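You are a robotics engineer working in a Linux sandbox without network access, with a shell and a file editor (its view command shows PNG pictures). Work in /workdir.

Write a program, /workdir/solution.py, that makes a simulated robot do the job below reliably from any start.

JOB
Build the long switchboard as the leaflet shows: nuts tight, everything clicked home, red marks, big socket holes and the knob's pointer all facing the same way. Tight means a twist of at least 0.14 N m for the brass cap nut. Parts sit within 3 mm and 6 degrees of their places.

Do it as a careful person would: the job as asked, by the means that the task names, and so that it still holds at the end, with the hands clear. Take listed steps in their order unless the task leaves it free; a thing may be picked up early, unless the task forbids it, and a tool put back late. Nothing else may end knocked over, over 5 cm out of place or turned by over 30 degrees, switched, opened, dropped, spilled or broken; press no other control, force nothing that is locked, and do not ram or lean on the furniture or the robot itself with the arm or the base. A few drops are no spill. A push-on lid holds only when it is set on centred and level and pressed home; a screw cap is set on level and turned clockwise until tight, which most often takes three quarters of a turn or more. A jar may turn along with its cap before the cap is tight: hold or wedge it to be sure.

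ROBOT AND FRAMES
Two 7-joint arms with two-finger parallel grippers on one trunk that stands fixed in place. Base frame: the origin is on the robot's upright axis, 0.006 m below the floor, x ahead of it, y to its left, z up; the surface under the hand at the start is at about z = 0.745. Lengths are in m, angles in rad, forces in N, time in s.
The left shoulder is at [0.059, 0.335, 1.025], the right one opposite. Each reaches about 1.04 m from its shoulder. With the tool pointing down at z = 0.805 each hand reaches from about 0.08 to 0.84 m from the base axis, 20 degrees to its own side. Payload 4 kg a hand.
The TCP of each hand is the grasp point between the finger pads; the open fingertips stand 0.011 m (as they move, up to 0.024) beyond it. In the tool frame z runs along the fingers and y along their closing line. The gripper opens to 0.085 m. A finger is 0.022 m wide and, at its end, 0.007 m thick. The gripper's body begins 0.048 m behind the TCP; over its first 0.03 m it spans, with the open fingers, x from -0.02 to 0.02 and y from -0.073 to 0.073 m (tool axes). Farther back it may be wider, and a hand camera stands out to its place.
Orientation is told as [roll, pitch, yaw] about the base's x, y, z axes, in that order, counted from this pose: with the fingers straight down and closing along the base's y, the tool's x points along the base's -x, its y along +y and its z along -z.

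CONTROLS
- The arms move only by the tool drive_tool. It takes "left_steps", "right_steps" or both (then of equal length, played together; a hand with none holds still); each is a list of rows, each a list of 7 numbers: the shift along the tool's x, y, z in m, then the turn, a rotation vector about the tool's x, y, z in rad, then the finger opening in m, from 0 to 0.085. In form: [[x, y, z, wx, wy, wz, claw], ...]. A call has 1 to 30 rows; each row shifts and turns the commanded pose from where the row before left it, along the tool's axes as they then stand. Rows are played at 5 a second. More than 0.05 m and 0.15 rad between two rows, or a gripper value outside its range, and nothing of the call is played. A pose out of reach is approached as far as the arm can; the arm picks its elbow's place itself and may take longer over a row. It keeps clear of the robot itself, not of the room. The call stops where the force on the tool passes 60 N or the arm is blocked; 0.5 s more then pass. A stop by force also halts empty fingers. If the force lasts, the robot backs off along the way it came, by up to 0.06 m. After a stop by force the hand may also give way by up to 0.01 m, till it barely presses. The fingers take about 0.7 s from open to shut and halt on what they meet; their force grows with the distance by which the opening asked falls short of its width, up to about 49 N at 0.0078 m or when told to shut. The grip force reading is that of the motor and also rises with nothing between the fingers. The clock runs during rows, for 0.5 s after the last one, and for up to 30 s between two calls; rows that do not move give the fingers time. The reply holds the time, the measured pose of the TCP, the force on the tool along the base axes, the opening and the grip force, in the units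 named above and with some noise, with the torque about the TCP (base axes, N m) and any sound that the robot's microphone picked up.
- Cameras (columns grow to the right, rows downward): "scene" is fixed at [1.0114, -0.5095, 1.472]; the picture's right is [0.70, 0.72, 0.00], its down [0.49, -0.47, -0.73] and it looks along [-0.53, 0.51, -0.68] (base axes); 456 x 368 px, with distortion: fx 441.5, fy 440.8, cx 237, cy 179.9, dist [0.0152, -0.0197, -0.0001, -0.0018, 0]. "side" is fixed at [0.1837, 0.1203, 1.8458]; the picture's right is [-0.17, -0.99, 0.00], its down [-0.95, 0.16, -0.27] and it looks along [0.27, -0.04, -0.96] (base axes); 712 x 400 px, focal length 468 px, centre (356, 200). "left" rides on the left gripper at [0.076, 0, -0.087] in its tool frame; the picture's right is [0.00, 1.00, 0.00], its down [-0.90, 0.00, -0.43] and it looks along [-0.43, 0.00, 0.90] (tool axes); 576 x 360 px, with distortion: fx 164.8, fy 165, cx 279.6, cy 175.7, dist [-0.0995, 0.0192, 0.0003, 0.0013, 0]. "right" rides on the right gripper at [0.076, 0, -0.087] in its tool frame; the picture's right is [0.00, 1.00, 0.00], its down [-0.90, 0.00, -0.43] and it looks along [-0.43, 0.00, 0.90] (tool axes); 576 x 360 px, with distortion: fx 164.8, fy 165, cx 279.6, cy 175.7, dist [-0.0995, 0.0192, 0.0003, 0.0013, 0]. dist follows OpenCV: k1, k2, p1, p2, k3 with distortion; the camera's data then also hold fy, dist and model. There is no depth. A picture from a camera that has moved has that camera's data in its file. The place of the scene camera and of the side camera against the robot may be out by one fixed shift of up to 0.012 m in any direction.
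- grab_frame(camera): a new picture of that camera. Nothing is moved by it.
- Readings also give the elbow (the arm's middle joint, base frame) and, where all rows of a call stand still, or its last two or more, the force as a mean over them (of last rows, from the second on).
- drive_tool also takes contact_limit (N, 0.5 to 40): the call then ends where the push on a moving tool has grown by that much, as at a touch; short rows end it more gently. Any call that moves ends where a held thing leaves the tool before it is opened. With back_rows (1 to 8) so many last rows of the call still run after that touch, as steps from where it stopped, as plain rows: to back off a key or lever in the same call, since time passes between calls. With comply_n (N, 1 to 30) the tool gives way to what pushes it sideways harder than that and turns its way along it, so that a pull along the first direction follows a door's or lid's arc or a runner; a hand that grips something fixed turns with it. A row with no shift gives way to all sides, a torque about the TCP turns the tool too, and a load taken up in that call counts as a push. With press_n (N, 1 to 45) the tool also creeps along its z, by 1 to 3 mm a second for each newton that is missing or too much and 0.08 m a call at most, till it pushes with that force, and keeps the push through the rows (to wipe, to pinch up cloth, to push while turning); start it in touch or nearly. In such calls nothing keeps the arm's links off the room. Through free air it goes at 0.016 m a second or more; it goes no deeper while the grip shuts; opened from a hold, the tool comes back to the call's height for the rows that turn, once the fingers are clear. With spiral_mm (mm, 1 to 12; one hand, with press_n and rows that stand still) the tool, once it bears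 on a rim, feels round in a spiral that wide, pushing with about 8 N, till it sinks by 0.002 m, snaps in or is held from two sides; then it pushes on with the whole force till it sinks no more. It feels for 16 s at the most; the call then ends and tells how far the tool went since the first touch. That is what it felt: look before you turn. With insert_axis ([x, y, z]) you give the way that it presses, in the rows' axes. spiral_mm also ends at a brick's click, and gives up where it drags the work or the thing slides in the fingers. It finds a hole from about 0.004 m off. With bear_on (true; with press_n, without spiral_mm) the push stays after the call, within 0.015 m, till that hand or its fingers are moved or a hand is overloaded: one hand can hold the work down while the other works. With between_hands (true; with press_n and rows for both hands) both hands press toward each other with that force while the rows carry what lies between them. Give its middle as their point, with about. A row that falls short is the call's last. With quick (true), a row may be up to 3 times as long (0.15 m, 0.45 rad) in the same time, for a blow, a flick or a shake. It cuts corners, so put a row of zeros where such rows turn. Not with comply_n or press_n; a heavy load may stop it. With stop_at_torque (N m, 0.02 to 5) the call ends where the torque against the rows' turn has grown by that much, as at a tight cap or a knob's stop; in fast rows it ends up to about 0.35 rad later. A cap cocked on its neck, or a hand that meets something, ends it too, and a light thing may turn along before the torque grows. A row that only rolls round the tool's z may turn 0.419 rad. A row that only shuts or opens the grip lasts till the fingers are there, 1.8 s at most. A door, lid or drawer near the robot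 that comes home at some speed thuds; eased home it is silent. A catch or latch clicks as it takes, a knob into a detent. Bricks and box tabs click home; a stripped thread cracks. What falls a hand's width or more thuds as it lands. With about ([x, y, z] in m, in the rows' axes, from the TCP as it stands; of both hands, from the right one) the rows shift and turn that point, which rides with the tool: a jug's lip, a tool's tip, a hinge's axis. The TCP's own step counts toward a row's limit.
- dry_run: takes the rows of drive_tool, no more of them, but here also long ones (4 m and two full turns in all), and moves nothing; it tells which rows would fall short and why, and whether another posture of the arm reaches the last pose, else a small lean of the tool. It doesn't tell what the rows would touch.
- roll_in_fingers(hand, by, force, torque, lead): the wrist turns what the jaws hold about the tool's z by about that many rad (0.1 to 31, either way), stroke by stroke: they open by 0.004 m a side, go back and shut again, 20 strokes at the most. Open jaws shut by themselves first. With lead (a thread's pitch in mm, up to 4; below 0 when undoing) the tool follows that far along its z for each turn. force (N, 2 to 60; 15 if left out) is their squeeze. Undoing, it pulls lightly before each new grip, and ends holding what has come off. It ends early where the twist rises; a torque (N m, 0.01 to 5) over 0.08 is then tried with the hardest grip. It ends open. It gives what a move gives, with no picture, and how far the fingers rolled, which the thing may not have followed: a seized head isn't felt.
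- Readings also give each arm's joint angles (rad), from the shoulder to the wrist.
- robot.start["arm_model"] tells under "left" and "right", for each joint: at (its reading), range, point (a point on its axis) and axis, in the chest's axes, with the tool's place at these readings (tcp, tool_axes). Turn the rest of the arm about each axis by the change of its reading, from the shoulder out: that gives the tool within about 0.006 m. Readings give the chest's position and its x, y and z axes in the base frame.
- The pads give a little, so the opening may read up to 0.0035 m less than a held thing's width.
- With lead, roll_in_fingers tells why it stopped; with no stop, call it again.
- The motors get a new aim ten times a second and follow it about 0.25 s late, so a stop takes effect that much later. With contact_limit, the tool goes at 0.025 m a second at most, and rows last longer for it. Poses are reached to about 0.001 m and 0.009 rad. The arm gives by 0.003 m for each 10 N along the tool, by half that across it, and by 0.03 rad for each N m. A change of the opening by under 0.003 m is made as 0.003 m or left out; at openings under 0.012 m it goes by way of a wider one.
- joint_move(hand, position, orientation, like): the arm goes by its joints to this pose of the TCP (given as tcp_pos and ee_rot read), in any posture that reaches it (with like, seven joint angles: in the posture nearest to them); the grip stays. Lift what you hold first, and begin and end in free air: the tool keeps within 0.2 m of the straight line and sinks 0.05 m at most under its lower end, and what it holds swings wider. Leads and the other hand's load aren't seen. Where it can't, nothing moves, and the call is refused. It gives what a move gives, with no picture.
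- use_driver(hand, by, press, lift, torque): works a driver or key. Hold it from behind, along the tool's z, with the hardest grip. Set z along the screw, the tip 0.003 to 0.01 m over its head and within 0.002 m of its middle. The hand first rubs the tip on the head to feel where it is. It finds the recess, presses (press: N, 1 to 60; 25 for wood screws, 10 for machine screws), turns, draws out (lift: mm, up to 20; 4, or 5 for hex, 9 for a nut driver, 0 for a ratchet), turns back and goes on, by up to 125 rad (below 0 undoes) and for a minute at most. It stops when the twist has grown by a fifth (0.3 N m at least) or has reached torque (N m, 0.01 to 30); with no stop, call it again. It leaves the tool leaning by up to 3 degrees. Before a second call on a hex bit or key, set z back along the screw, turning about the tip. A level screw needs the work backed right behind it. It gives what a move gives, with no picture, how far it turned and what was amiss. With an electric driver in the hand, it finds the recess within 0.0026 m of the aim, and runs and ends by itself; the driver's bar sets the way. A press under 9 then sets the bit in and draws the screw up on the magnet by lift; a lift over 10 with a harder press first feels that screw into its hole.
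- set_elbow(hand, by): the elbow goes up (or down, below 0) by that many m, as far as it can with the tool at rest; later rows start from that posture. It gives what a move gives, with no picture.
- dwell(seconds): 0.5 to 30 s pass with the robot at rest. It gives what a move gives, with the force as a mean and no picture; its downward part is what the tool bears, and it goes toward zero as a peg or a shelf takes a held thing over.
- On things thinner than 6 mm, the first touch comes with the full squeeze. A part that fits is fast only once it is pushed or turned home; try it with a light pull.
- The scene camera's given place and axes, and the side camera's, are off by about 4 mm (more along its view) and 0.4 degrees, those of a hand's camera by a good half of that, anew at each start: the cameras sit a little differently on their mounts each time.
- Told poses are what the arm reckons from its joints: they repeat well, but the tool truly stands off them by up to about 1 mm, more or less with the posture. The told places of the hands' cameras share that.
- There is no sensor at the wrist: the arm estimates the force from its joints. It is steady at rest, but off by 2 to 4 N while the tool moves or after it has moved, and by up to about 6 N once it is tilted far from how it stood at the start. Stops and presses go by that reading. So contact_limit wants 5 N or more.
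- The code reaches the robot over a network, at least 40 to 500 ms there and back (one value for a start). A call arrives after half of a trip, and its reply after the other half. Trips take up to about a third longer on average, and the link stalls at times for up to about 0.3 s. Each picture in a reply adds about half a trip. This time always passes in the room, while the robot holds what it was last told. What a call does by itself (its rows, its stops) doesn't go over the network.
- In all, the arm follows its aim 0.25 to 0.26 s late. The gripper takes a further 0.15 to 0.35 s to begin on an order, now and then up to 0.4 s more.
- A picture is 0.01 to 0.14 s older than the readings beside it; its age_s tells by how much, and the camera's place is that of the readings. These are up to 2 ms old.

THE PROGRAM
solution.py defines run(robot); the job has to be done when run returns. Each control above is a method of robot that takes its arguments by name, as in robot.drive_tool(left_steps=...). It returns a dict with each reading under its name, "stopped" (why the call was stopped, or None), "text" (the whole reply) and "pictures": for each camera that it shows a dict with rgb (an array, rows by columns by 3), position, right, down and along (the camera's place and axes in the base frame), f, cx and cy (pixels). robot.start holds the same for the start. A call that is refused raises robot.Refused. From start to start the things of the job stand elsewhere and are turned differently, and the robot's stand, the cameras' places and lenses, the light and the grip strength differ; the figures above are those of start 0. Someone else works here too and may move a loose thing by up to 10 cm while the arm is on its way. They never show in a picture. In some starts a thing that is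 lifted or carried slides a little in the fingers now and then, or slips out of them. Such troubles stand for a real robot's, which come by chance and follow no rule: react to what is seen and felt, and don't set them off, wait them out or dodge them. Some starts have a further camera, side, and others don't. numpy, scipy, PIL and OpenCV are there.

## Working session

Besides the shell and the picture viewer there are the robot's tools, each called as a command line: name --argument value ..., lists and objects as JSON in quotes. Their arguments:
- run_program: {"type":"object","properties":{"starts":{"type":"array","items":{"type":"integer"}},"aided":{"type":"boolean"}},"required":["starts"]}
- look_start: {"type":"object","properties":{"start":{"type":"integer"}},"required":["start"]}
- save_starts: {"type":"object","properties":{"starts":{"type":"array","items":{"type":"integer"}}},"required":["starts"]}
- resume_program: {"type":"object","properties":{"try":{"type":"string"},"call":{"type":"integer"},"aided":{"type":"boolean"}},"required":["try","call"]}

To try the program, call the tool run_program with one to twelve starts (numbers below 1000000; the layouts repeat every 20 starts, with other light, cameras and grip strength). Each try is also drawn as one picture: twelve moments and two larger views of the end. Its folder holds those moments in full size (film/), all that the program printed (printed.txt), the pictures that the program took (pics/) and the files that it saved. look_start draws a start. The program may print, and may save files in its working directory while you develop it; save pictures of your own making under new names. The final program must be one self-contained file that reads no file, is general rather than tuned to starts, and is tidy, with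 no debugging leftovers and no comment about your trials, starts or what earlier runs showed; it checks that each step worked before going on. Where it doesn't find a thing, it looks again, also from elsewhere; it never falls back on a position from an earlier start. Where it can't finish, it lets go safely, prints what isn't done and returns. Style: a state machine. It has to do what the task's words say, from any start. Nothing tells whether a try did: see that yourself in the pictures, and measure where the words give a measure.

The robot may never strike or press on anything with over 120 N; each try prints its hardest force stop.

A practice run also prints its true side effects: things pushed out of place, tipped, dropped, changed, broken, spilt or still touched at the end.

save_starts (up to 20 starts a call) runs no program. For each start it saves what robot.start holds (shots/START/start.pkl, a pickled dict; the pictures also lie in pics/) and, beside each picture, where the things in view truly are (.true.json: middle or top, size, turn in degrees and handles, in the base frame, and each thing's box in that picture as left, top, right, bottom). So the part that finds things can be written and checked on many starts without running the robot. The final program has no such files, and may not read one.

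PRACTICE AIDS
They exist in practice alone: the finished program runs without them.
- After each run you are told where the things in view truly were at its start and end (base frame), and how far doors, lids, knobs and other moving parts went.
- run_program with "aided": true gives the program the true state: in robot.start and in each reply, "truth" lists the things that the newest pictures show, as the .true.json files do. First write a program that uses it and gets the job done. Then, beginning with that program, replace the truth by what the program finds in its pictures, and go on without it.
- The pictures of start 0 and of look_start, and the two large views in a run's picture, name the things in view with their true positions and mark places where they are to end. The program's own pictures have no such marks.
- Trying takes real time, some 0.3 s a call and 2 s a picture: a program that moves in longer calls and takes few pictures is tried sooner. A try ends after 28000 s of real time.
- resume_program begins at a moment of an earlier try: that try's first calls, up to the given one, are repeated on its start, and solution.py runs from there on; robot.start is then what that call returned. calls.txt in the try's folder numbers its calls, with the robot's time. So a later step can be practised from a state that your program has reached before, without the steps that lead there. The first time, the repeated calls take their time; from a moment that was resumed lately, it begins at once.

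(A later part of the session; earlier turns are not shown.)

run_program --starts '[240,241,242,243,244,245,246,247,248,249]'

```text
start 240: the program ran to its end; ended at 1615 s after 844 calls; force stops 0; side effects: none; picture: runs/048_start240/film.png
truly, at the start (base frame, m): long cover plate middle [0.468, 0.011, 0.772], turned -85.0 degrees; brass cap nut middle [0.427, -0.356, 0.764], turned -80.0 degrees; brass cap nut middle [0.498, -0.259, 0.764], turned -59.0 degrees; clip-in socket middle [0.596, -0.209, 0.769], turned -85.0 degrees; clip-in socket middle [0.684, -0.248, 0.756], turned -88.0 degrees; clip-in switch middle [0.643, 0.301, 0.757], turned 118.0 degrees; clip-in switch middle [0.634, 0.397, 0.757], turned -106.0 degrees; clip-in switch middle [0.553, 0.297, 0.771], turned -85.0 degrees; clip-in switch middle [0.558, 0.244, 0.771], turned -85.0 degrees; clip-in switch middle [0.38, 0.179, 0.769], turned -159.0 degrees; fuse holder middle [0.42, 0.473, 0.756], turned 136.0 degrees; pilot lamp module middle [0.486, 0.415, 0.769], turned 87.0 degrees; fan speed module middle [0.487, -0.427, 0.768], turned -84.0 degrees; fuse carrier middle [0.367, 0.062, 0.756], turned -160.0 degrees; fan speed knob middle [0.385, -0.267, 0.753], turned 111.0 degrees; long varnished back box middle [0.577, 0.02, 0.786], turned -85.0 degrees
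truly, at the end (base frame, m): long cover plate middle [0.578, 0.019, 0.804], turned -85.0 degrees; brass cap nut middle [0.592, -0.142, 0.812], turned -150.0 degrees; brass cap nut middle [0.564, 0.181, 0.812], turned -107.0 degrees; clip-in socket middle [0.576, 0.053, 0.8], turned -85.0 degrees; clip-in socket middle [0.583, -0.037, 0.8], turned -85.0 degrees; clip-in switch middle [0.573, 0.086, 0.801], turned -85.0 degrees; clip-in switch middle [0.571, 0.109, 0.801], turned -85.0 degrees; clip-in switch middle [0.58, -0.003, 0.801], turned -85.0 degrees; clip-in switch middle [0.578, 0.019, 0.801], turned -85.0 degrees; clip-in switch middle [0.586, -0.07, 0.801], turned -85.0 degrees; fuse holder middle [0.567, 0.154, 0.8], turned 95.0 degrees; pilot lamp module middle [0.569, 0.131, 0.801], turned 95.0 degrees; fan speed module middle [0.589, -0.104, 0.806], turned -85.0 degrees; fuse carrier middle [0.567, 0.154, 0.81], turned 95.0 degrees; fan speed knob middle [0.589, -0.104, 0.819], turned -84.0 degrees; yellow link plug middle [0.559, 0.517, 0.75], turned 104.0 degrees
lamp at -112 mm, PICK: the fingers closed to 39 mm instead of 55 mm
lamp at -112 mm, PICK: the fingers closed to 40 mm instead of 55 mm
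The switchboard is built.

start 241: the program ran to its end; ended at 2189 s after 948 calls; force stops 0; side effects: none; picture: runs/048_start241/film.png
truly, at the start (base frame, m): long cover plate middle [0.44, 0.041, 0.768], turned -85.0 degrees; brass cap nut middle [0.412, -0.316, 0.76], turned 81.0 degrees; brass cap nut middle [0.491, -0.239, 0.76], turned -96.0 degrees; clip-in socket middle [0.565, -0.171, 0.765], turned -85.0 degrees; clip-in socket middle [0.665, -0.258, 0.759], turned 28.0 degrees; clip-in switch middle [0.511, 0.423, 0.767], turned -85.0 degrees; clip-in switch middle [0.611, 0.34, 0.754], turned 166.0 degrees; clip-in switch middle [0.523, 0.364, 0.766], turned -165.0 degrees; clip-in switch middle [0.525, 0.267, 0.767], turned -85.0 degrees; clip-in switch middle [0.328, 0.128, 0.754], turned 177.0 degrees; fuse holder middle [0.465, 0.299, 0.764], turned -164.0 degrees; pilot lamp module middle [0.313, 0.394, 0.754], turned 114.0 degrees; fan speed module middle [0.579, -0.318, 0.772], turned -85.0 degrees; fuse carrier middle [0.456, -0.174, 0.76], turned 172.0 degrees; fan speed knob middle [0.672, -0.35, 0.75], turned -30.0 degrees; long varnished back box middle [0.545, 0.051, 0.782], turned -85.0 degrees
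truly, at the end (base frame, m): long cover plate middle [0.546, 0.051, 0.799], turned -85.0 degrees; brass cap nut middle [0.56, -0.105, 0.807], turned 171.0 degrees; brass cap nut middle [0.531, 0.208, 0.807], turned 33.0 degrees; clip-in socket middle [0.543, 0.084, 0.795], turned -85.0 degrees; clip-in socket middle [0.551, -0.003, 0.795], turned -85.0 degrees; clip-in switch middle [0.546, 0.051, 0.796], turned -85.0 degrees; clip-in switch middle [0.538, 0.138, 0.796], turned -85.0 degrees; clip-in switch middle [0.554, -0.035, 0.796], turned -85.0 degrees; clip-in switch middle [0.54, 0.116, 0.796], turned -84.0 degrees; clip-in switch middle [0.548, 0.03, 0.796], turned -85.0 degrees; fuse holder middle [0.534, 0.181, 0.795], turned 95.0 degrees; pilot lamp module middle [0.536, 0.16, 0.796], turned 96.0 degrees; fan speed module middle [0.557, -0.068, 0.801], turned -84.0 degrees; fuse carrier middle [0.534, 0.181, 0.805], turned 95.0 degrees; fan speed knob middle [0.557, -0.068, 0.813], turned -85.0 degrees; yellow link plug middle [0.558, 0.57, 0.747], turned 115.0 degrees
plate at +0 mm, PICK: it slipped out of the fingers
nut at +163 mm, PICK: the fingers closed to 0 mm instead of 18 mm
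nut at +163 mm, INSERT: it slipped out of the fingers
switch at +90 mm, INSERT: it slipped out of the fingers
The switchboard is built.

start 242: the program ran to its end; ended at 1555 s after 758 calls; force stops 0; side effects: none; picture: runs/048_start242/film.png
truly, at the start (base frame, m): long cover plate middle [0.442, -0.035, 0.77], turned -86.0 degrees; brass cap nut middle [0.669, -0.278, 0.749], turned 149.0 degrees; brass cap nut middle [0.669, -0.341, 0.749], turned -121.0 degrees; clip-in socket middle [0.571, -0.26, 0.767], turned -86.0 degrees; clip-in socket middle [0.629, -0.436, 0.766], turned 166.0 degrees; clip-in switch middle [0.523, 0.366, 0.768], turned -86.0 degrees; clip-in switch middle [0.625, 0.254, 0.754], turned 82.0 degrees; clip-in switch middle [0.531, 0.257, 0.768], turned -86.0 degrees; clip-in switch middle [0.611, 0.32, 0.754], turned 108.0 degrees; clip-in switch middle [0.508, 0.434, 0.754], turned -12.0 degrees; fuse holder middle [0.348, 0.34, 0.765], turned -65.0 degrees; pilot lamp module middle [0.365, 0.268, 0.766], turned 164.0 degrees; fan speed module middle [0.524, -0.417, 0.771], turned -108.0 degrees; fuse carrier middle [0.359, -0.189, 0.749], turned -79.0 degrees; fan speed knob middle [0.483, -0.319, 0.762], turned -9.0 degrees; yellow link lead middle [0.587, 0.459, 0.745]
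truly, at the end (base frame, m): long cover plate middle [0.555, -0.027, 0.802], turned -86.0 degrees; brass cap nut middle [0.541, 0.138, 0.81], turned -24.0 degrees; brass cap nut middle [0.566, -0.192, 0.81], turned 9.0 degrees; clip-in socket middle [0.559, -0.084, 0.798], turned -86.0 degrees; clip-in socket middle [0.552, 0.007, 0.798], turned -86.0 degrees; clip-in switch middle [0.555, -0.027, 0.799], turned -85.0 degrees; clip-in switch middle [0.562, -0.118, 0.799], turned -85.0 degrees; clip-in switch middle [0.556, -0.05, 0.799], turned -85.0 degrees; clip-in switch middle [0.548, 0.065, 0.799], turned -86.0 degrees; clip-in switch middle [0.549, 0.042, 0.799], turned -86.0 degrees; fuse holder middle [0.544, 0.11, 0.798], turned -86.0 degrees; pilot lamp module middle [0.546, 0.087, 0.799], turned 94.0 degrees; fan speed module middle [0.564, -0.153, 0.804], turned -86.0 degrees; fuse carrier middle [0.544, 0.11, 0.808], turned 94.0 degrees; fan speed knob middle [0.564, -0.153, 0.817], turned -87.0 degrees; yellow link plug middle [0.5, 0.49, 0.747], turned 83.0 degrees
The switchboard is built.

start 243: the program ran to its end; ended at 1714 s after 984 calls; force stops 0; side effects: none; picture: runs/048_start243/film.png
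truly, at the start (base frame, m): long cover plate middle [0.393, 0.05, 0.771], turned -88.0 degrees; brass cap nut middle [0.302, -0.331, 0.752], turned 56.0 degrees; brass cap nut middle [0.365, -0.302, 0.763], turned -136.0 degrees; clip-in socket middle [0.504, -0.166, 0.768], turned -88.0 degrees; clip-in socket middle [0.587, -0.341, 0.761], turned 104.0 degrees; clip-in switch middle [0.485, 0.421, 0.769], turned -88.0 degrees; clip-in switch middle [0.528, 0.386, 0.768], turned -109.0 degrees; clip-in switch middle [0.578, 0.296, 0.754], turned 27.0 degrees; clip-in switch middle [0.49, 0.267, 0.769], turned -88.0 degrees; clip-in switch middle [0.565, 0.483, 0.756], turned -14.0 degrees; fuse holder middle [0.504, 0.513, 0.755], turned -166.0 degrees; pilot lamp module middle [0.297, 0.22, 0.756], turned 162.0 degrees; fan speed module middle [0.416, -0.368, 0.761], turned -2.0 degrees; fuse carrier middle [0.29, -0.034, 0.752], turned 144.0 degrees; fan speed knob middle [0.421, -0.3, 0.764], turned -63.0 degrees; yellow link plug middle [0.549, 0.556, 0.75], turned 85.0 degrees
truly, at the end (base frame, m): long cover plate middle [0.496, 0.052, 0.801], turned -88.0 degrees; brass cap nut middle [0.492, 0.207, 0.809], turned -141.0 degrees; brass cap nut middle [0.502, -0.102, 0.809], turned -97.0 degrees; clip-in socket middle [0.495, 0.085, 0.797], turned -88.0 degrees; clip-in socket middle [0.498, -0.001, 0.797], turned -88.0 degrees; clip-in switch middle [0.496, 0.052, 0.798], turned -88.0 degrees; clip-in switch middle [0.497, 0.031, 0.798], turned -88.0 degrees; clip-in switch middle [0.499, -0.033, 0.798], turned -88.0 degrees; clip-in switch middle [0.494, 0.117, 0.798], turned -88.0 degrees; clip-in switch middle [0.493, 0.138, 0.798], turned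 -88.0 degrees; fuse holder middle [0.492, 0.181, 0.797], turned 92.0 degrees; pilot lamp module middle [0.493, 0.16, 0.798], turned -88.0 degrees; fan speed module middle [0.5, -0.066, 0.803], turned -89.0 degrees; fuse carrier middle [0.492, 0.181, 0.807], turned -88.0 degrees; fan speed knob middle [0.5, -0.066, 0.815], turned -88.0 degrees; yellow link plug middle [0.466, 0.594, 0.75], turned 102.0 degrees
fan at +124 mm, ALIGN: it slipped out of the fingers
The switchboard is built.

start 244: the program ran to its end; ended at 1583 s after 829 calls; force stops 0; side effects: none; picture: runs/048_start244/film.png
truly, at the start (base frame, m): long cover plate middle [0.455, 0.02, 0.767], turned -94.0 degrees; brass cap nut middle [0.626, -0.321, 0.748], turned -107.0 degrees; brass cap nut middle [0.35, -0.227, 0.748], turned 144.0 degrees; clip-in socket middle [0.546, -0.209, 0.764], turned -94.0 degrees; clip-in socket middle [0.342, -0.292, 0.751], turned -92.0 degrees; clip-in switch middle [0.652, 0.306, 0.752], turned -174.0 degrees; clip-in switch middle [0.662, 0.217, 0.75], turned 148.0 degrees; clip-in switch middle [0.579, 0.283, 0.766], turned -94.0 degrees; clip-in switch middle [0.575, 0.231, 0.766], turned -94.0 degrees; clip-in switch middle [0.443, 0.308, 0.765], turned -168.0 degrees; fuse holder middle [0.503, 0.44, 0.751], turned -79.0 degrees; pilot lamp module middle [0.433, 0.465, 0.752], turned -147.0 degrees; fan speed module middle [0.492, -0.342, 0.769], turned -36.0 degrees; fuse carrier middle [0.354, -0.162, 0.748], turned 172.0 degrees; fan speed knob middle [0.635, -0.235, 0.749], turned -130.0 degrees; long varnished back box middle [0.561, 0.013, 0.781], turned -94.0 degrees
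truly, at the end (base frame, m): long cover plate middle [0.562, 0.013, 0.798], turned -94.0 degrees; brass cap nut middle [0.552, -0.144, 0.806], turned 68.0 degrees; brass cap nut middle [0.571, 0.171, 0.806], turned -78.0 degrees; clip-in socket middle [0.558, -0.041, 0.794], turned -94.0 degrees; clip-in socket middle [0.564, 0.046, 0.794], turned -94.0 degrees; clip-in switch middle [0.567, 0.1, 0.795], turned -94.0 degrees; clip-in switch middle [0.556, -0.074, 0.795], turned -93.0 degrees; clip-in switch middle [0.562, 0.013, 0.795], turned -93.0 degrees; clip-in switch middle [0.566, 0.079, 0.795], turned -93.0 degrees; clip-in switch middle [0.56, -0.008, 0.795], turned -93.0 degrees; fuse holder middle [0.57, 0.144, 0.794], turned 87.0 degrees; pilot lamp module middle [0.569, 0.122, 0.795], turned 86.0 degrees; fan speed module middle [0.554, -0.106, 0.8], turned -94.0 degrees; fuse carrier middle [0.57, 0.144, 0.804], turned -93.0 degrees; fan speed knob middle [0.554, -0.106, 0.812], turned -94.0 degrees; yellow link plug middle [0.514, -0.493, 0.746], turned 90.0 degrees
nut at -163 mm, PICK: it slipped out of the fingers
The switchboard is built.

start 245: the program ran to its end; ended at 1767 s after 884 calls; force stops 0; side effects: none; picture: runs/048_start245/film.png
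truly, at the start (base frame, m): long cover plate middle [0.465, 0.073, 0.775], turned -89.0 degrees; brass cap nut middle [0.671, -0.202, 0.755], turned -59.0 degrees; brass cap nut middle [0.574, -0.231, 0.767], turned 4.0 degrees; clip-in socket middle [0.623, -0.143, 0.771], turned -105.0 degrees; clip-in socket middle [0.628, -0.345, 0.759], turned 102.0 degrees; clip-in switch middle [0.563, 0.446, 0.773], turned -89.0 degrees; clip-in switch middle [0.564, 0.395, 0.773], turned 91.0 degrees; clip-in switch middle [0.645, 0.446, 0.76], turned -151.0 degrees; clip-in switch middle [0.619, 0.348, 0.771], turned -119.0 degrees; clip-in switch middle [0.42, 0.379, 0.771], turned -3.0 degrees; fuse holder middle [0.343, 0.222, 0.759], turned 2.0 degrees; pilot lamp module middle [0.452, 0.53, 0.76], turned 11.0 degrees; fan speed module middle [0.452, -0.324, 0.776], turned -27.0 degrees; fuse carrier middle [0.398, -0.149, 0.767], turned -131.0 degrees; fan speed knob middle [0.381, -0.193, 0.761], turned 83.0 degrees; switchboard kit board middle [0.512, 0.074, 0.763], turned -89.0 degrees
truly, at the end (base frame, m): long cover plate middle [0.571, 0.075, 0.805], turned -89.0 degrees; brass cap nut middle [0.574, -0.081, 0.813], turned -24.0 degrees; brass cap nut middle [0.568, 0.231, 0.813], turned 78.0 degrees; clip-in socket middle [0.572, 0.021, 0.801], turned -89.0 degrees; clip-in socket middle [0.57, 0.108, 0.801], turned -89.0 degrees; clip-in switch middle [0.571, 0.054, 0.802], turned -89.0 degrees; clip-in switch middle [0.571, 0.075, 0.802], turned -89.0 degrees; clip-in switch middle [0.57, 0.14, 0.802], turned -89.0 degrees; clip-in switch middle [0.573, -0.011, 0.802], turned -89.0 degrees; clip-in switch middle [0.569, 0.162, 0.802], turned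 -89.0 degrees; fuse holder middle [0.568, 0.205, 0.801], turned 91.0 degrees; pilot lamp module middle [0.569, 0.183, 0.802], turned -89.0 degrees; fan speed module middle [0.573, -0.043, 0.807], turned -89.0 degrees; fuse carrier middle [0.568, 0.205, 0.811], turned -89.0 degrees; fan speed knob middle [0.573, -0.043, 0.819], turned -90.0 degrees; yellow link plug middle [0.555, 0.583, 0.754], turned 118.0 degrees
The switchboard is built.

start 246: the program ran to its end; ended at 1970 s after 895 calls; force stops 0; side effects: none; picture: runs/048_start246/film.png
truly, at the start (base frame, m): long cover plate middle [0.48, 0.078, 0.771], turned -95.0 degrees; brass cap nut middle [0.445, -0.177, 0.763], turned -77.0 degrees; brass cap nut middle [0.486, -0.216, 0.763], turned 172.0 degrees; clip-in socket middle [0.661, -0.08, 0.755], turned -15.0 degrees; clip-in socket middle [0.467, -0.343, 0.762], turned 176.0 degrees; clip-in switch middle [0.611, 0.422, 0.769], turned -169.0 degrees; clip-in switch middle [0.716, 0.408, 0.757], turned 3.0 degrees; clip-in switch middle [0.682, 0.247, 0.757], turned -21.0 degrees; clip-in switch middle [0.687, 0.345, 0.762], turned -78.0 degrees; clip-in switch middle [0.43, 0.313, 0.768], turned 85.0 degrees; fuse holder middle [0.538, 0.526, 0.755], turned -116.0 degrees; pilot lamp module middle [0.452, 0.386, 0.768], turned -4.0 degrees; fan speed module middle [0.645, -0.248, 0.761], turned 12.0 degrees; fuse carrier middle [0.579, -0.39, 0.752], turned 172.0 degrees; fan speed knob middle [0.365, -0.297, 0.759], turned -86.0 degrees; long varnished back box middle [0.586, 0.069, 0.785], turned -95.0 degrees
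truly, at the end (base frame, m): long cover plate middle [0.586, 0.069, 0.802], turned -95.0 degrees; brass cap nut middle [0.598, 0.226, 0.81], turned 44.0 degrees; brass cap nut middle [0.573, -0.089, 0.81], turned -150.0 degrees; clip-in socket middle [0.588, 0.102, 0.798], turned -95.0 degrees; clip-in socket middle [0.582, 0.014, 0.798], turned -95.0 degrees; clip-in switch middle [0.584, 0.047, 0.799], turned -95.0 degrees; clip-in switch middle [0.586, 0.069, 0.799], turned -95.0 degrees; clip-in switch middle [0.591, 0.134, 0.799], turned -95.0 degrees; clip-in switch middle [0.579, -0.018, 0.799], turned -94.0 degrees; clip-in switch middle [0.593, 0.156, 0.799], turned -95.0 degrees; fuse holder middle [0.596, 0.2, 0.798], turned 86.0 degrees; pilot lamp module middle [0.595, 0.178, 0.799], turned -95.0 degrees; fan speed module middle [0.576, -0.051, 0.804], turned -95.0 degrees; fuse carrier middle [0.596, 0.2, 0.808], turned -94.0 degrees; fan speed knob middle [0.576, -0.051, 0.817], turned -96.0 degrees; yellow link plug middle [0.622, -0.459, 0.75], turned 36.0 degrees
switch at -90 mm, ALIGN: it slipped out of the fingers
The switchboard is built.

start 247: the program ran to its end; ended at 1677 s after 924 calls; force stops 0; side effects: none; picture: runs/048_start247/film.png
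truly, at the start (base frame, m): long cover plate middle [0.516, 0.003, 0.768], turned -84.0 degrees; brass cap nut middle [0.485, -0.327, 0.759], turned 103.0 degrees; brass cap nut middle [0.453, -0.354, 0.748], turned 19.0 degrees; clip-in socket middle [0.651, -0.213, 0.765], turned -84.0 degrees; clip-in socket middle [0.742, -0.232, 0.751], turned 29.0 degrees; clip-in switch middle [0.582, 0.4, 0.766], turned -84.0 degrees; clip-in switch middle [0.675, 0.411, 0.752], turned 39.0 degrees; clip-in switch middle [0.594, 0.293, 0.766], turned -84.0 degrees; clip-in switch middle [0.697, 0.252, 0.75], turned -171.0 degrees; clip-in switch middle [0.415, 0.076, 0.752], turned 154.0 degrees; fuse holder middle [0.622, 0.481, 0.751], turned -121.0 degrees; pilot lamp module middle [0.436, 0.405, 0.765], turned -98.0 degrees; fan speed module middle [0.727, -0.421, 0.762], turned 87.0 degrees; fuse carrier middle [0.413, 0.005, 0.748], turned 20.0 degrees; fan speed knob middle [0.613, -0.402, 0.76], turned 116.0 degrees; long varnished back box middle [0.625, 0.016, 0.782], turned -84.0 degrees
truly, at the end (base frame, m): long cover plate middle [0.626, 0.017, 0.799], turned -83.0 degrees; brass cap nut middle [0.643, -0.146, 0.807], turned 77.0 degrees; brass cap nut middle [0.607, 0.178, 0.807], turned 6.0 degrees; clip-in socket middle [0.632, -0.039, 0.795], turned -83.0 degrees; clip-in socket middle [0.622, 0.05, 0.795], turned -83.0 degrees; clip-in switch middle [0.628, -0.006, 0.797], turned -83.0 degrees; clip-in switch middle [0.615, 0.106, 0.797], turned -84.0 degrees; clip-in switch middle [0.618, 0.084, 0.797], turned -83.0 degrees; clip-in switch middle [0.636, -0.073, 0.797], turned -83.0 degrees; clip-in switch middle [0.626, 0.017, 0.797], turned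 -84.0 degrees; fuse holder middle [0.61, 0.151, 0.795], turned 96.0 degrees; pilot lamp module middle [0.613, 0.129, 0.797], turned 97.0 degrees; fan speed module middle [0.64, -0.106, 0.801], turned -83.0 degrees; fuse carrier middle [0.61, 0.151, 0.806], turned 97.0 degrees; fan speed knob middle [0.64, -0.106, 0.814], turned -84.0 degrees; yellow link plug middle [0.554, 0.603, 0.746], turned 88.0 degrees
The switchboard is built.

start 248: the program ran to its end; ended at 1869 s after 989 calls; force stops 0; side effects: none; picture: runs/048_start248/film.png
truly, at the start (base frame, m): long cover plate middle [0.614, -0.009, 0.763], turned -83.0 degrees; brass cap nut middle [0.675, -0.379, 0.755], turned -179.0 degrees; brass cap nut middle [0.697, -0.324, 0.755], turned 43.0 degrees; clip-in socket middle [0.746, -0.218, 0.761], turned -83.0 degrees; clip-in socket middle [0.853, -0.356, 0.747], turned 60.0 degrees; clip-in switch middle [0.765, 0.315, 0.749], turned 96.0 degrees; clip-in switch middle [0.682, 0.324, 0.762], turned 97.0 degrees; clip-in switch middle [0.75, 0.237, 0.76], turned 137.0 degrees; clip-in switch middle [0.763, 0.386, 0.749], turned -177.0 degrees; clip-in switch middle [0.481, 0.417, 0.746], turned -100.0 degrees; fuse holder middle [0.499, 0.206, 0.747], turned -2.0 degrees; pilot lamp module middle [0.617, 0.298, 0.761], turned 25.0 degrees; fan speed module middle [0.763, -0.365, 0.767], turned -83.0 degrees; fuse carrier middle [0.708, -0.43, 0.744], turned -39.0 degrees; fan speed knob middle [0.591, -0.388, 0.756], turned -84.0 degrees; switchboard kit board middle [0.661, -0.003, 0.752], turned -83.0 degrees
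truly, at the end (base frame, m): long cover plate middle [0.72, 0.004, 0.794], turned -83.0 degrees; brass cap nut middle [0.701, 0.16, 0.802], turned -128.0 degrees; brass cap nut middle [0.738, -0.152, 0.802], turned 11.0 degrees; clip-in socket middle [0.716, 0.037, 0.79], turned -83.0 degrees; clip-in socket middle [0.726, -0.05, 0.79], turned -83.0 degrees; clip-in switch middle [0.72, 0.004, 0.791], turned -83.0 degrees; clip-in switch middle [0.712, 0.069, 0.791], turned -83.0 degrees; clip-in switch middle [0.723, -0.018, 0.791], turned -84.0 degrees; clip-in switch middle [0.71, 0.091, 0.791], turned -83.0 degrees; clip-in switch middle [0.73, -0.083, 0.791], turned -83.0 degrees; fuse holder middle [0.705, 0.134, 0.79], turned -83.0 degrees; pilot lamp module middle [0.707, 0.112, 0.791], turned -84.0 degrees; fan speed module middle [0.734, -0.115, 0.796], turned -84.0 degrees; fuse carrier middle [0.705, 0.134, 0.8], turned -83.0 degrees; fan speed knob middle [0.734, -0.115, 0.808], turned -85.0 degrees; yellow link plug middle [0.696, 0.575, 0.742], turned 138.0 degrees
socket at +56 mm, PICK: the fingers closed to 0 mm instead of 43 mm
The switchboard is built.

start 249: the program ran to its end; ended at 1871 s after 950 calls; force stops 0; side effects: none; picture: runs/048_start249/film.png
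truly, at the start (base frame, m): long cover plate middle [0.371, 0.102, 0.763], turned -85.0 degrees; brass cap nut middle [0.394, -0.148, 0.755], turned 42.0 degrees; brass cap nut middle [0.565, -0.302, 0.755], turned 37.0 degrees; clip-in socket middle [0.503, -0.118, 0.76], turned -85.0 degrees; clip-in socket middle [0.598, -0.184, 0.747], turned -153.0 degrees; clip-in switch middle [0.541, 0.503, 0.748], turned 166.0 degrees; clip-in switch middle [0.577, 0.373, 0.748], turned 177.0 degrees; clip-in switch middle [0.45, 0.443, 0.762], turned -106.0 degrees; clip-in switch middle [0.46, 0.339, 0.762], turned -85.0 degrees; clip-in switch middle [0.43, 0.554, 0.748], turned 52.0 degrees; fuse holder middle [0.288, 0.369, 0.759], turned -62.0 degrees; pilot lamp module middle [0.26, 0.253, 0.748], turned 180.0 degrees; fan speed module middle [0.374, -0.301, 0.765], turned 9.0 degrees; fuse carrier middle [0.291, -0.125, 0.743], turned -153.0 degrees; fan speed knob middle [0.44, -0.176, 0.756], turned -72.0 degrees; long varnished back box middle [0.481, 0.113, 0.778], turned -85.0 degrees
truly, at the end (base frame, m): long cover plate middle [0.482, 0.113, 0.795], turned -85.0 degrees; brass cap nut middle [0.466, 0.276, 0.803], turned -58.0 degrees; brass cap nut middle [0.497, -0.05, 0.803], turned -126.0 degrees; clip-in socket middle [0.487, 0.057, 0.791], turned -85.0 degrees; clip-in socket middle [0.479, 0.147, 0.791], turned -85.0 degrees; clip-in switch middle [0.473, 0.204, 0.793], turned -84.0 degrees; clip-in switch middle [0.577, 0.373, 0.748], turned 177.0 degrees; clip-in switch middle [0.484, 0.091, 0.793], turned -85.0 degrees; clip-in switch middle [0.475, 0.181, 0.793], turned -85.0 degrees; clip-in switch middle [0.482, 0.113, 0.793], turned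 -84.0 degrees; fuse holder middle [0.469, 0.249, 0.791], turned 96.0 degrees; pilot lamp module middle [0.471, 0.226, 0.793], turned 95.0 degrees; fan speed module middle [0.494, -0.011, 0.798], turned -85.0 degrees; fuse carrier middle [0.469, 0.249, 0.802], turned -84.0 degrees; fan speed knob middle [0.494, -0.011, 0.81], turned -86.0 degrees; yellow link plug middle [0.432, 0.613, 0.741], turned 131.0 degrees
switch at +0 mm, PICK: the fingers met something on their way in
switch at +0 mm, PICK: the fingers met something on their way in
switch at +0 mm, PICK: the fingers met something on their way in
Not done: switch at +90 mm.
```

```bash
cd /workdir; ls runs/048_start249 runs/048_start249/pics | head -30; ls runs/048_start249/pics | wc -l; cat dev/s1.py; cat src/50_stock.py
```

```text
runs/048_start249:
calls.txt
film
film.png
pics
printed.txt
solution.py

runs/048_start249/pics:
000_left.json
000_left.png
000_right.json
000_right.png
000_scene.json
000_scene.png
000_side.json
000_side.png
002_left.json
002_left.png
003_right.json
003_right.png
008_left.json
008_left.png
011_left.json
011_left.png
013_left.json
013_left.png
016_left.json
016_left.png
023_right.json
390
from plain import *
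b,W=P('045_start234','046_start234')
print(W.N[:40])
for a in b.rig.arms: print(a.name,six(a.camera.mount@a.camera.told_mount.inverse),(a.camera.mount.p-a.camera.told_mount.p)*1e3,a.camera.grey)
print(six(b.bench.box))
b.bench.mount_plate(); b.plate=b.bench.pose(0,0,3)
for pair in [(228,230),(245,248),(408,410),(445,447),(494,496),(518,520),(684,686),(821,823)]:
    vs=[W[n] for n in pair]
    planes = [b.bench.pose(*PLATE_ON_BATTENS)]+[b.bench.pose(0, -38, 2) @ Pose(R=spin(X, tilt)) for tilt in (0, 25, 35, 45, 55, 65)]
    guesses = [b.plate] + [spot_plate(view, plane) for view in vs for plane in planes]
    p=b.plate_in(vs, likeliest_plate(vs, guesses, b.scale, b.free_edges()), ANYHOW)
    print(pair,six(b.plate.inverse@p))
ims=[]
for last in (358,386,425,457,506,533,549,579,598,635,667,701,720,751,877,888):
    i=W.N.index(last); vs=[W[n] for n in W.N[i-2:i+1]]
    c=np.mean([v.tool(o) for v,o in zip(vs,PART_IN_VIEWS)],0); c[2]=0.758
    b.stock.read(vs,c,[]); f=b.stock.finds.pop(); p=f.get('socket')
    print(last,b.bench.local(c).round(),p and (b.bench.local(p.centre).round(),round(p.pose.tilt)),{k:int(q.score) for k,q in f.items()})
    ims+=[draw(Crop(b.bench,v,c),p,1,6,str(last)) for v in vs]
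sheet(ims,9)
# ---------------------------------------------------------------------------
# Keeping stock of the parts
# ---------------------------------------------------------------------------

LEAST_SCORE = dict(switch=280, lamp=280, holder=280, socket=600, fan=600, knob=220, nut=160, carrier=250)
CABLE_THICKNESS = 14
KIT_REACH = 480


def round_window(size):
    return cv2.getStructuringElement(cv2.MORPH_ELLIPSE, (size, size))


class Stock:
    """What is known of the parts: a find is a patch on the bench, with its best reading as each kind."""

    def __init__(self, bench, wanted):
        self.bench, self.wanted = bench, wanted
        self.shapes = {kind: Shape(kind, bench.scale) for kind in SOLIDS}
        self.finds, self.fitted = [], []
        self.cables = np.zeros(bench.height[::2, ::2].shape, np.uint8)

    @property
    def loose(self):
        """The readings of the finds that agree best with what the kit still holds."""
        wanted = list(self.wanted)
        for part in self.fitted:
            wanted.remove(part.kind)
        merit = np.array([[max(find[kind].score - LEAST_SCORE[kind], 0) if kind in find else 0 for kind in wanted]
                          for find in self.finds]).reshape(len(self.finds), len(wanted))
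        return [self.finds[i][wanted[j]] for i, j in zip(*linear_sum_assignment(merit, True)) if merit[i, j] > 0]

    @property
    def missing(self):
        return len(self.wanted) - len(self.fitted) - len(self.loose)

    def expect(self, part):
        self.finds.append({part.kind: part})

    def forget(self, part):
        self.finds = [find for find in self.finds if part not in find.values()]

    def footprint(self, part, cell):
        return hull((self.bench.local(part.corners)[:, :2] - MAP_LOW) / cell)

    def patches(self, views):
        """Maps in cells of 2 mm: where the views agree on something pale, brassy or either, and what they cover."""
        ground = ndimage.grey_opening(self.bench.height[::2, ::2], 9)
        looks = [np.dstack([paints[some].max(0) for some in ([SLANT, RED], [BRASS], [WHITE, BRASS])])
                 for paints in map(self.bench.evidence, views)]
        agreed = False
        for height in (9, 20):
            grid = self.bench.world(map_grid(2, ground + height)).astype(np.float32)
            total, weights = 0, 2.0
            for view, look in zip(views, looks):
                pixels, way = view.project(grid), np.float32(view.eye.p) - grid
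                weight = way[..., 2] ** 2 / np.sum(way ** 2, -1) ** 2 * sample(view.clear, pixels)
                total, weights = total + weight[..., None] * sample(look, pixels), weights + weight
            agreed |= cv2.GaussianBlur(total / weights[..., None], (0, 0), 1) > 130
        return *np.moveaxis(agreed, 2, 0), weights > 12, self.bench.world(map_grid(2, ground + 12))

    def update(self, views, near=None, radius=0.14):
        """Read every patch that no known part explains, and forget the parts that are not where they were."""
        pale, brassy, either, covered, points = self.patches(views)
        labels, _ = ndimage.label(cv2.dilate(np.uint8(brassy), round_window(3)))
        for label, box in enumerate(ndimage.find_objects(labels), 1):
            if near is None and max(labels[box].shape) > 35:
                self.cables[labels == label] = 1
        covered &= self.bench.surface[::2, ::2] != OTHER
        covered &= (np.abs(map_grid(2)[..., :2] - [0, -50]) < [580, 270]).all(2)
        if near is not None:
            covered &= np.linalg.norm((points - near)[..., :2], axis=-1) < radius
        patches = cv2.morphologyEx(np.uint8(pale | either & (self.cables == 0)), cv2.MORPH_OPEN, round_window(5))
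        for part in self.loose:
            under = cv2.fillConvexPoly(0 * patches, self.footprint(part, 2), 1) > 0
            if covered[under].all() and patches[under].mean() < 0.25:
                self.forget(part)
        known = self.loose
        self.finds = [find for find in self.finds if any(part in known for part in find.values())]
        known += self.fitted
        if near is not None:
            known += self.read(views, near, known)
        patches *= covered
        for _ in range(30):
            for part in known:
                patches &= 1 - cv2.dilate(cv2.fillConvexPoly(0 * patches, self.footprint(part, 2), 1), round_window(9))
            density = cv2.GaussianBlur(np.float32(patches), (0, 0), 5) * patches
            if density.max() < 0.17:
                break
            peak = np.unravel_index(density.argmax(), density.shape)
            labels, point = ndimage.label(patches)[0], points[peak]
            for _ in range(3):
                patch = (labels == labels[peak]) & (np.linalg.norm((points - point)[..., :2], axis=-1) < 0.032)
                point = points[patch].mean(0)
            patches[patch & (np.linalg.norm(points - points[peak], axis=-1) < 0.02)] = 0
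            known += self.read(views, point, known)

    def read(self, views, point, known):
        """Note the credible readings of what lies at a point; gives a list with the best one, if any."""
        others = [part for part in known if np.linalg.norm(part.centre - point) < 0.09]
        views = best_views(self.bench, views, point, 4)
        if len(views) < 2:
            return []
        crops = [Crop(self.bench, view, point, others) for view in views]
        matchers = [Matcher(self.bench, crops, shape) for kind, shape in self.shapes.items() if kind in RESTS]
        rough = [matcher.rough(point) for matcher in matchers]
        parts = [matcher.exact(p, R) for matcher, (p, R, score) in zip(matchers, rough)
                 if score > 0.35 * max(own[2] for own in rough)]
        for part in parts:
            part.score -= 2 * max(abs(self.bench.local(point)[0]) - KIT_REACH, 0)
            if part.kind == "nut":
                part.score -= min(np.median([crop.gold_beyond(part) for crop in crops]), 110)
            elif part.kind == "knob":
                part.pose = along_pointer(views, part)
        find = {part.kind: part for part in parts if part.score > LEAST_SCORE[part.kind]}
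        self.finds.append(find)
        return sorted(find.values(), key=lambda part: part.score)[-1:]

    def stamp(self, part, height):
        points = self.bench.local(part.pose(part.shape.cloud))
        np.maximum.at(height, cells_under(points), points[:, 2])

    def note_fitted(self, part):
        self.forget(part)
        self.fitted.append(part)
        self.stamp(part, self.bench.floor)

    def obstacles(self, without=None):
        """The bench's height map with the cables and the parts on it."""
        height = self.bench.height + CABLE_THICKNESS * np.kron(self.cables, np.ones((2, 2), np.uint8))
        for part in self.loose + self.fitted:
            if part is not without:
                self.stamp(part, height)
        return height
```

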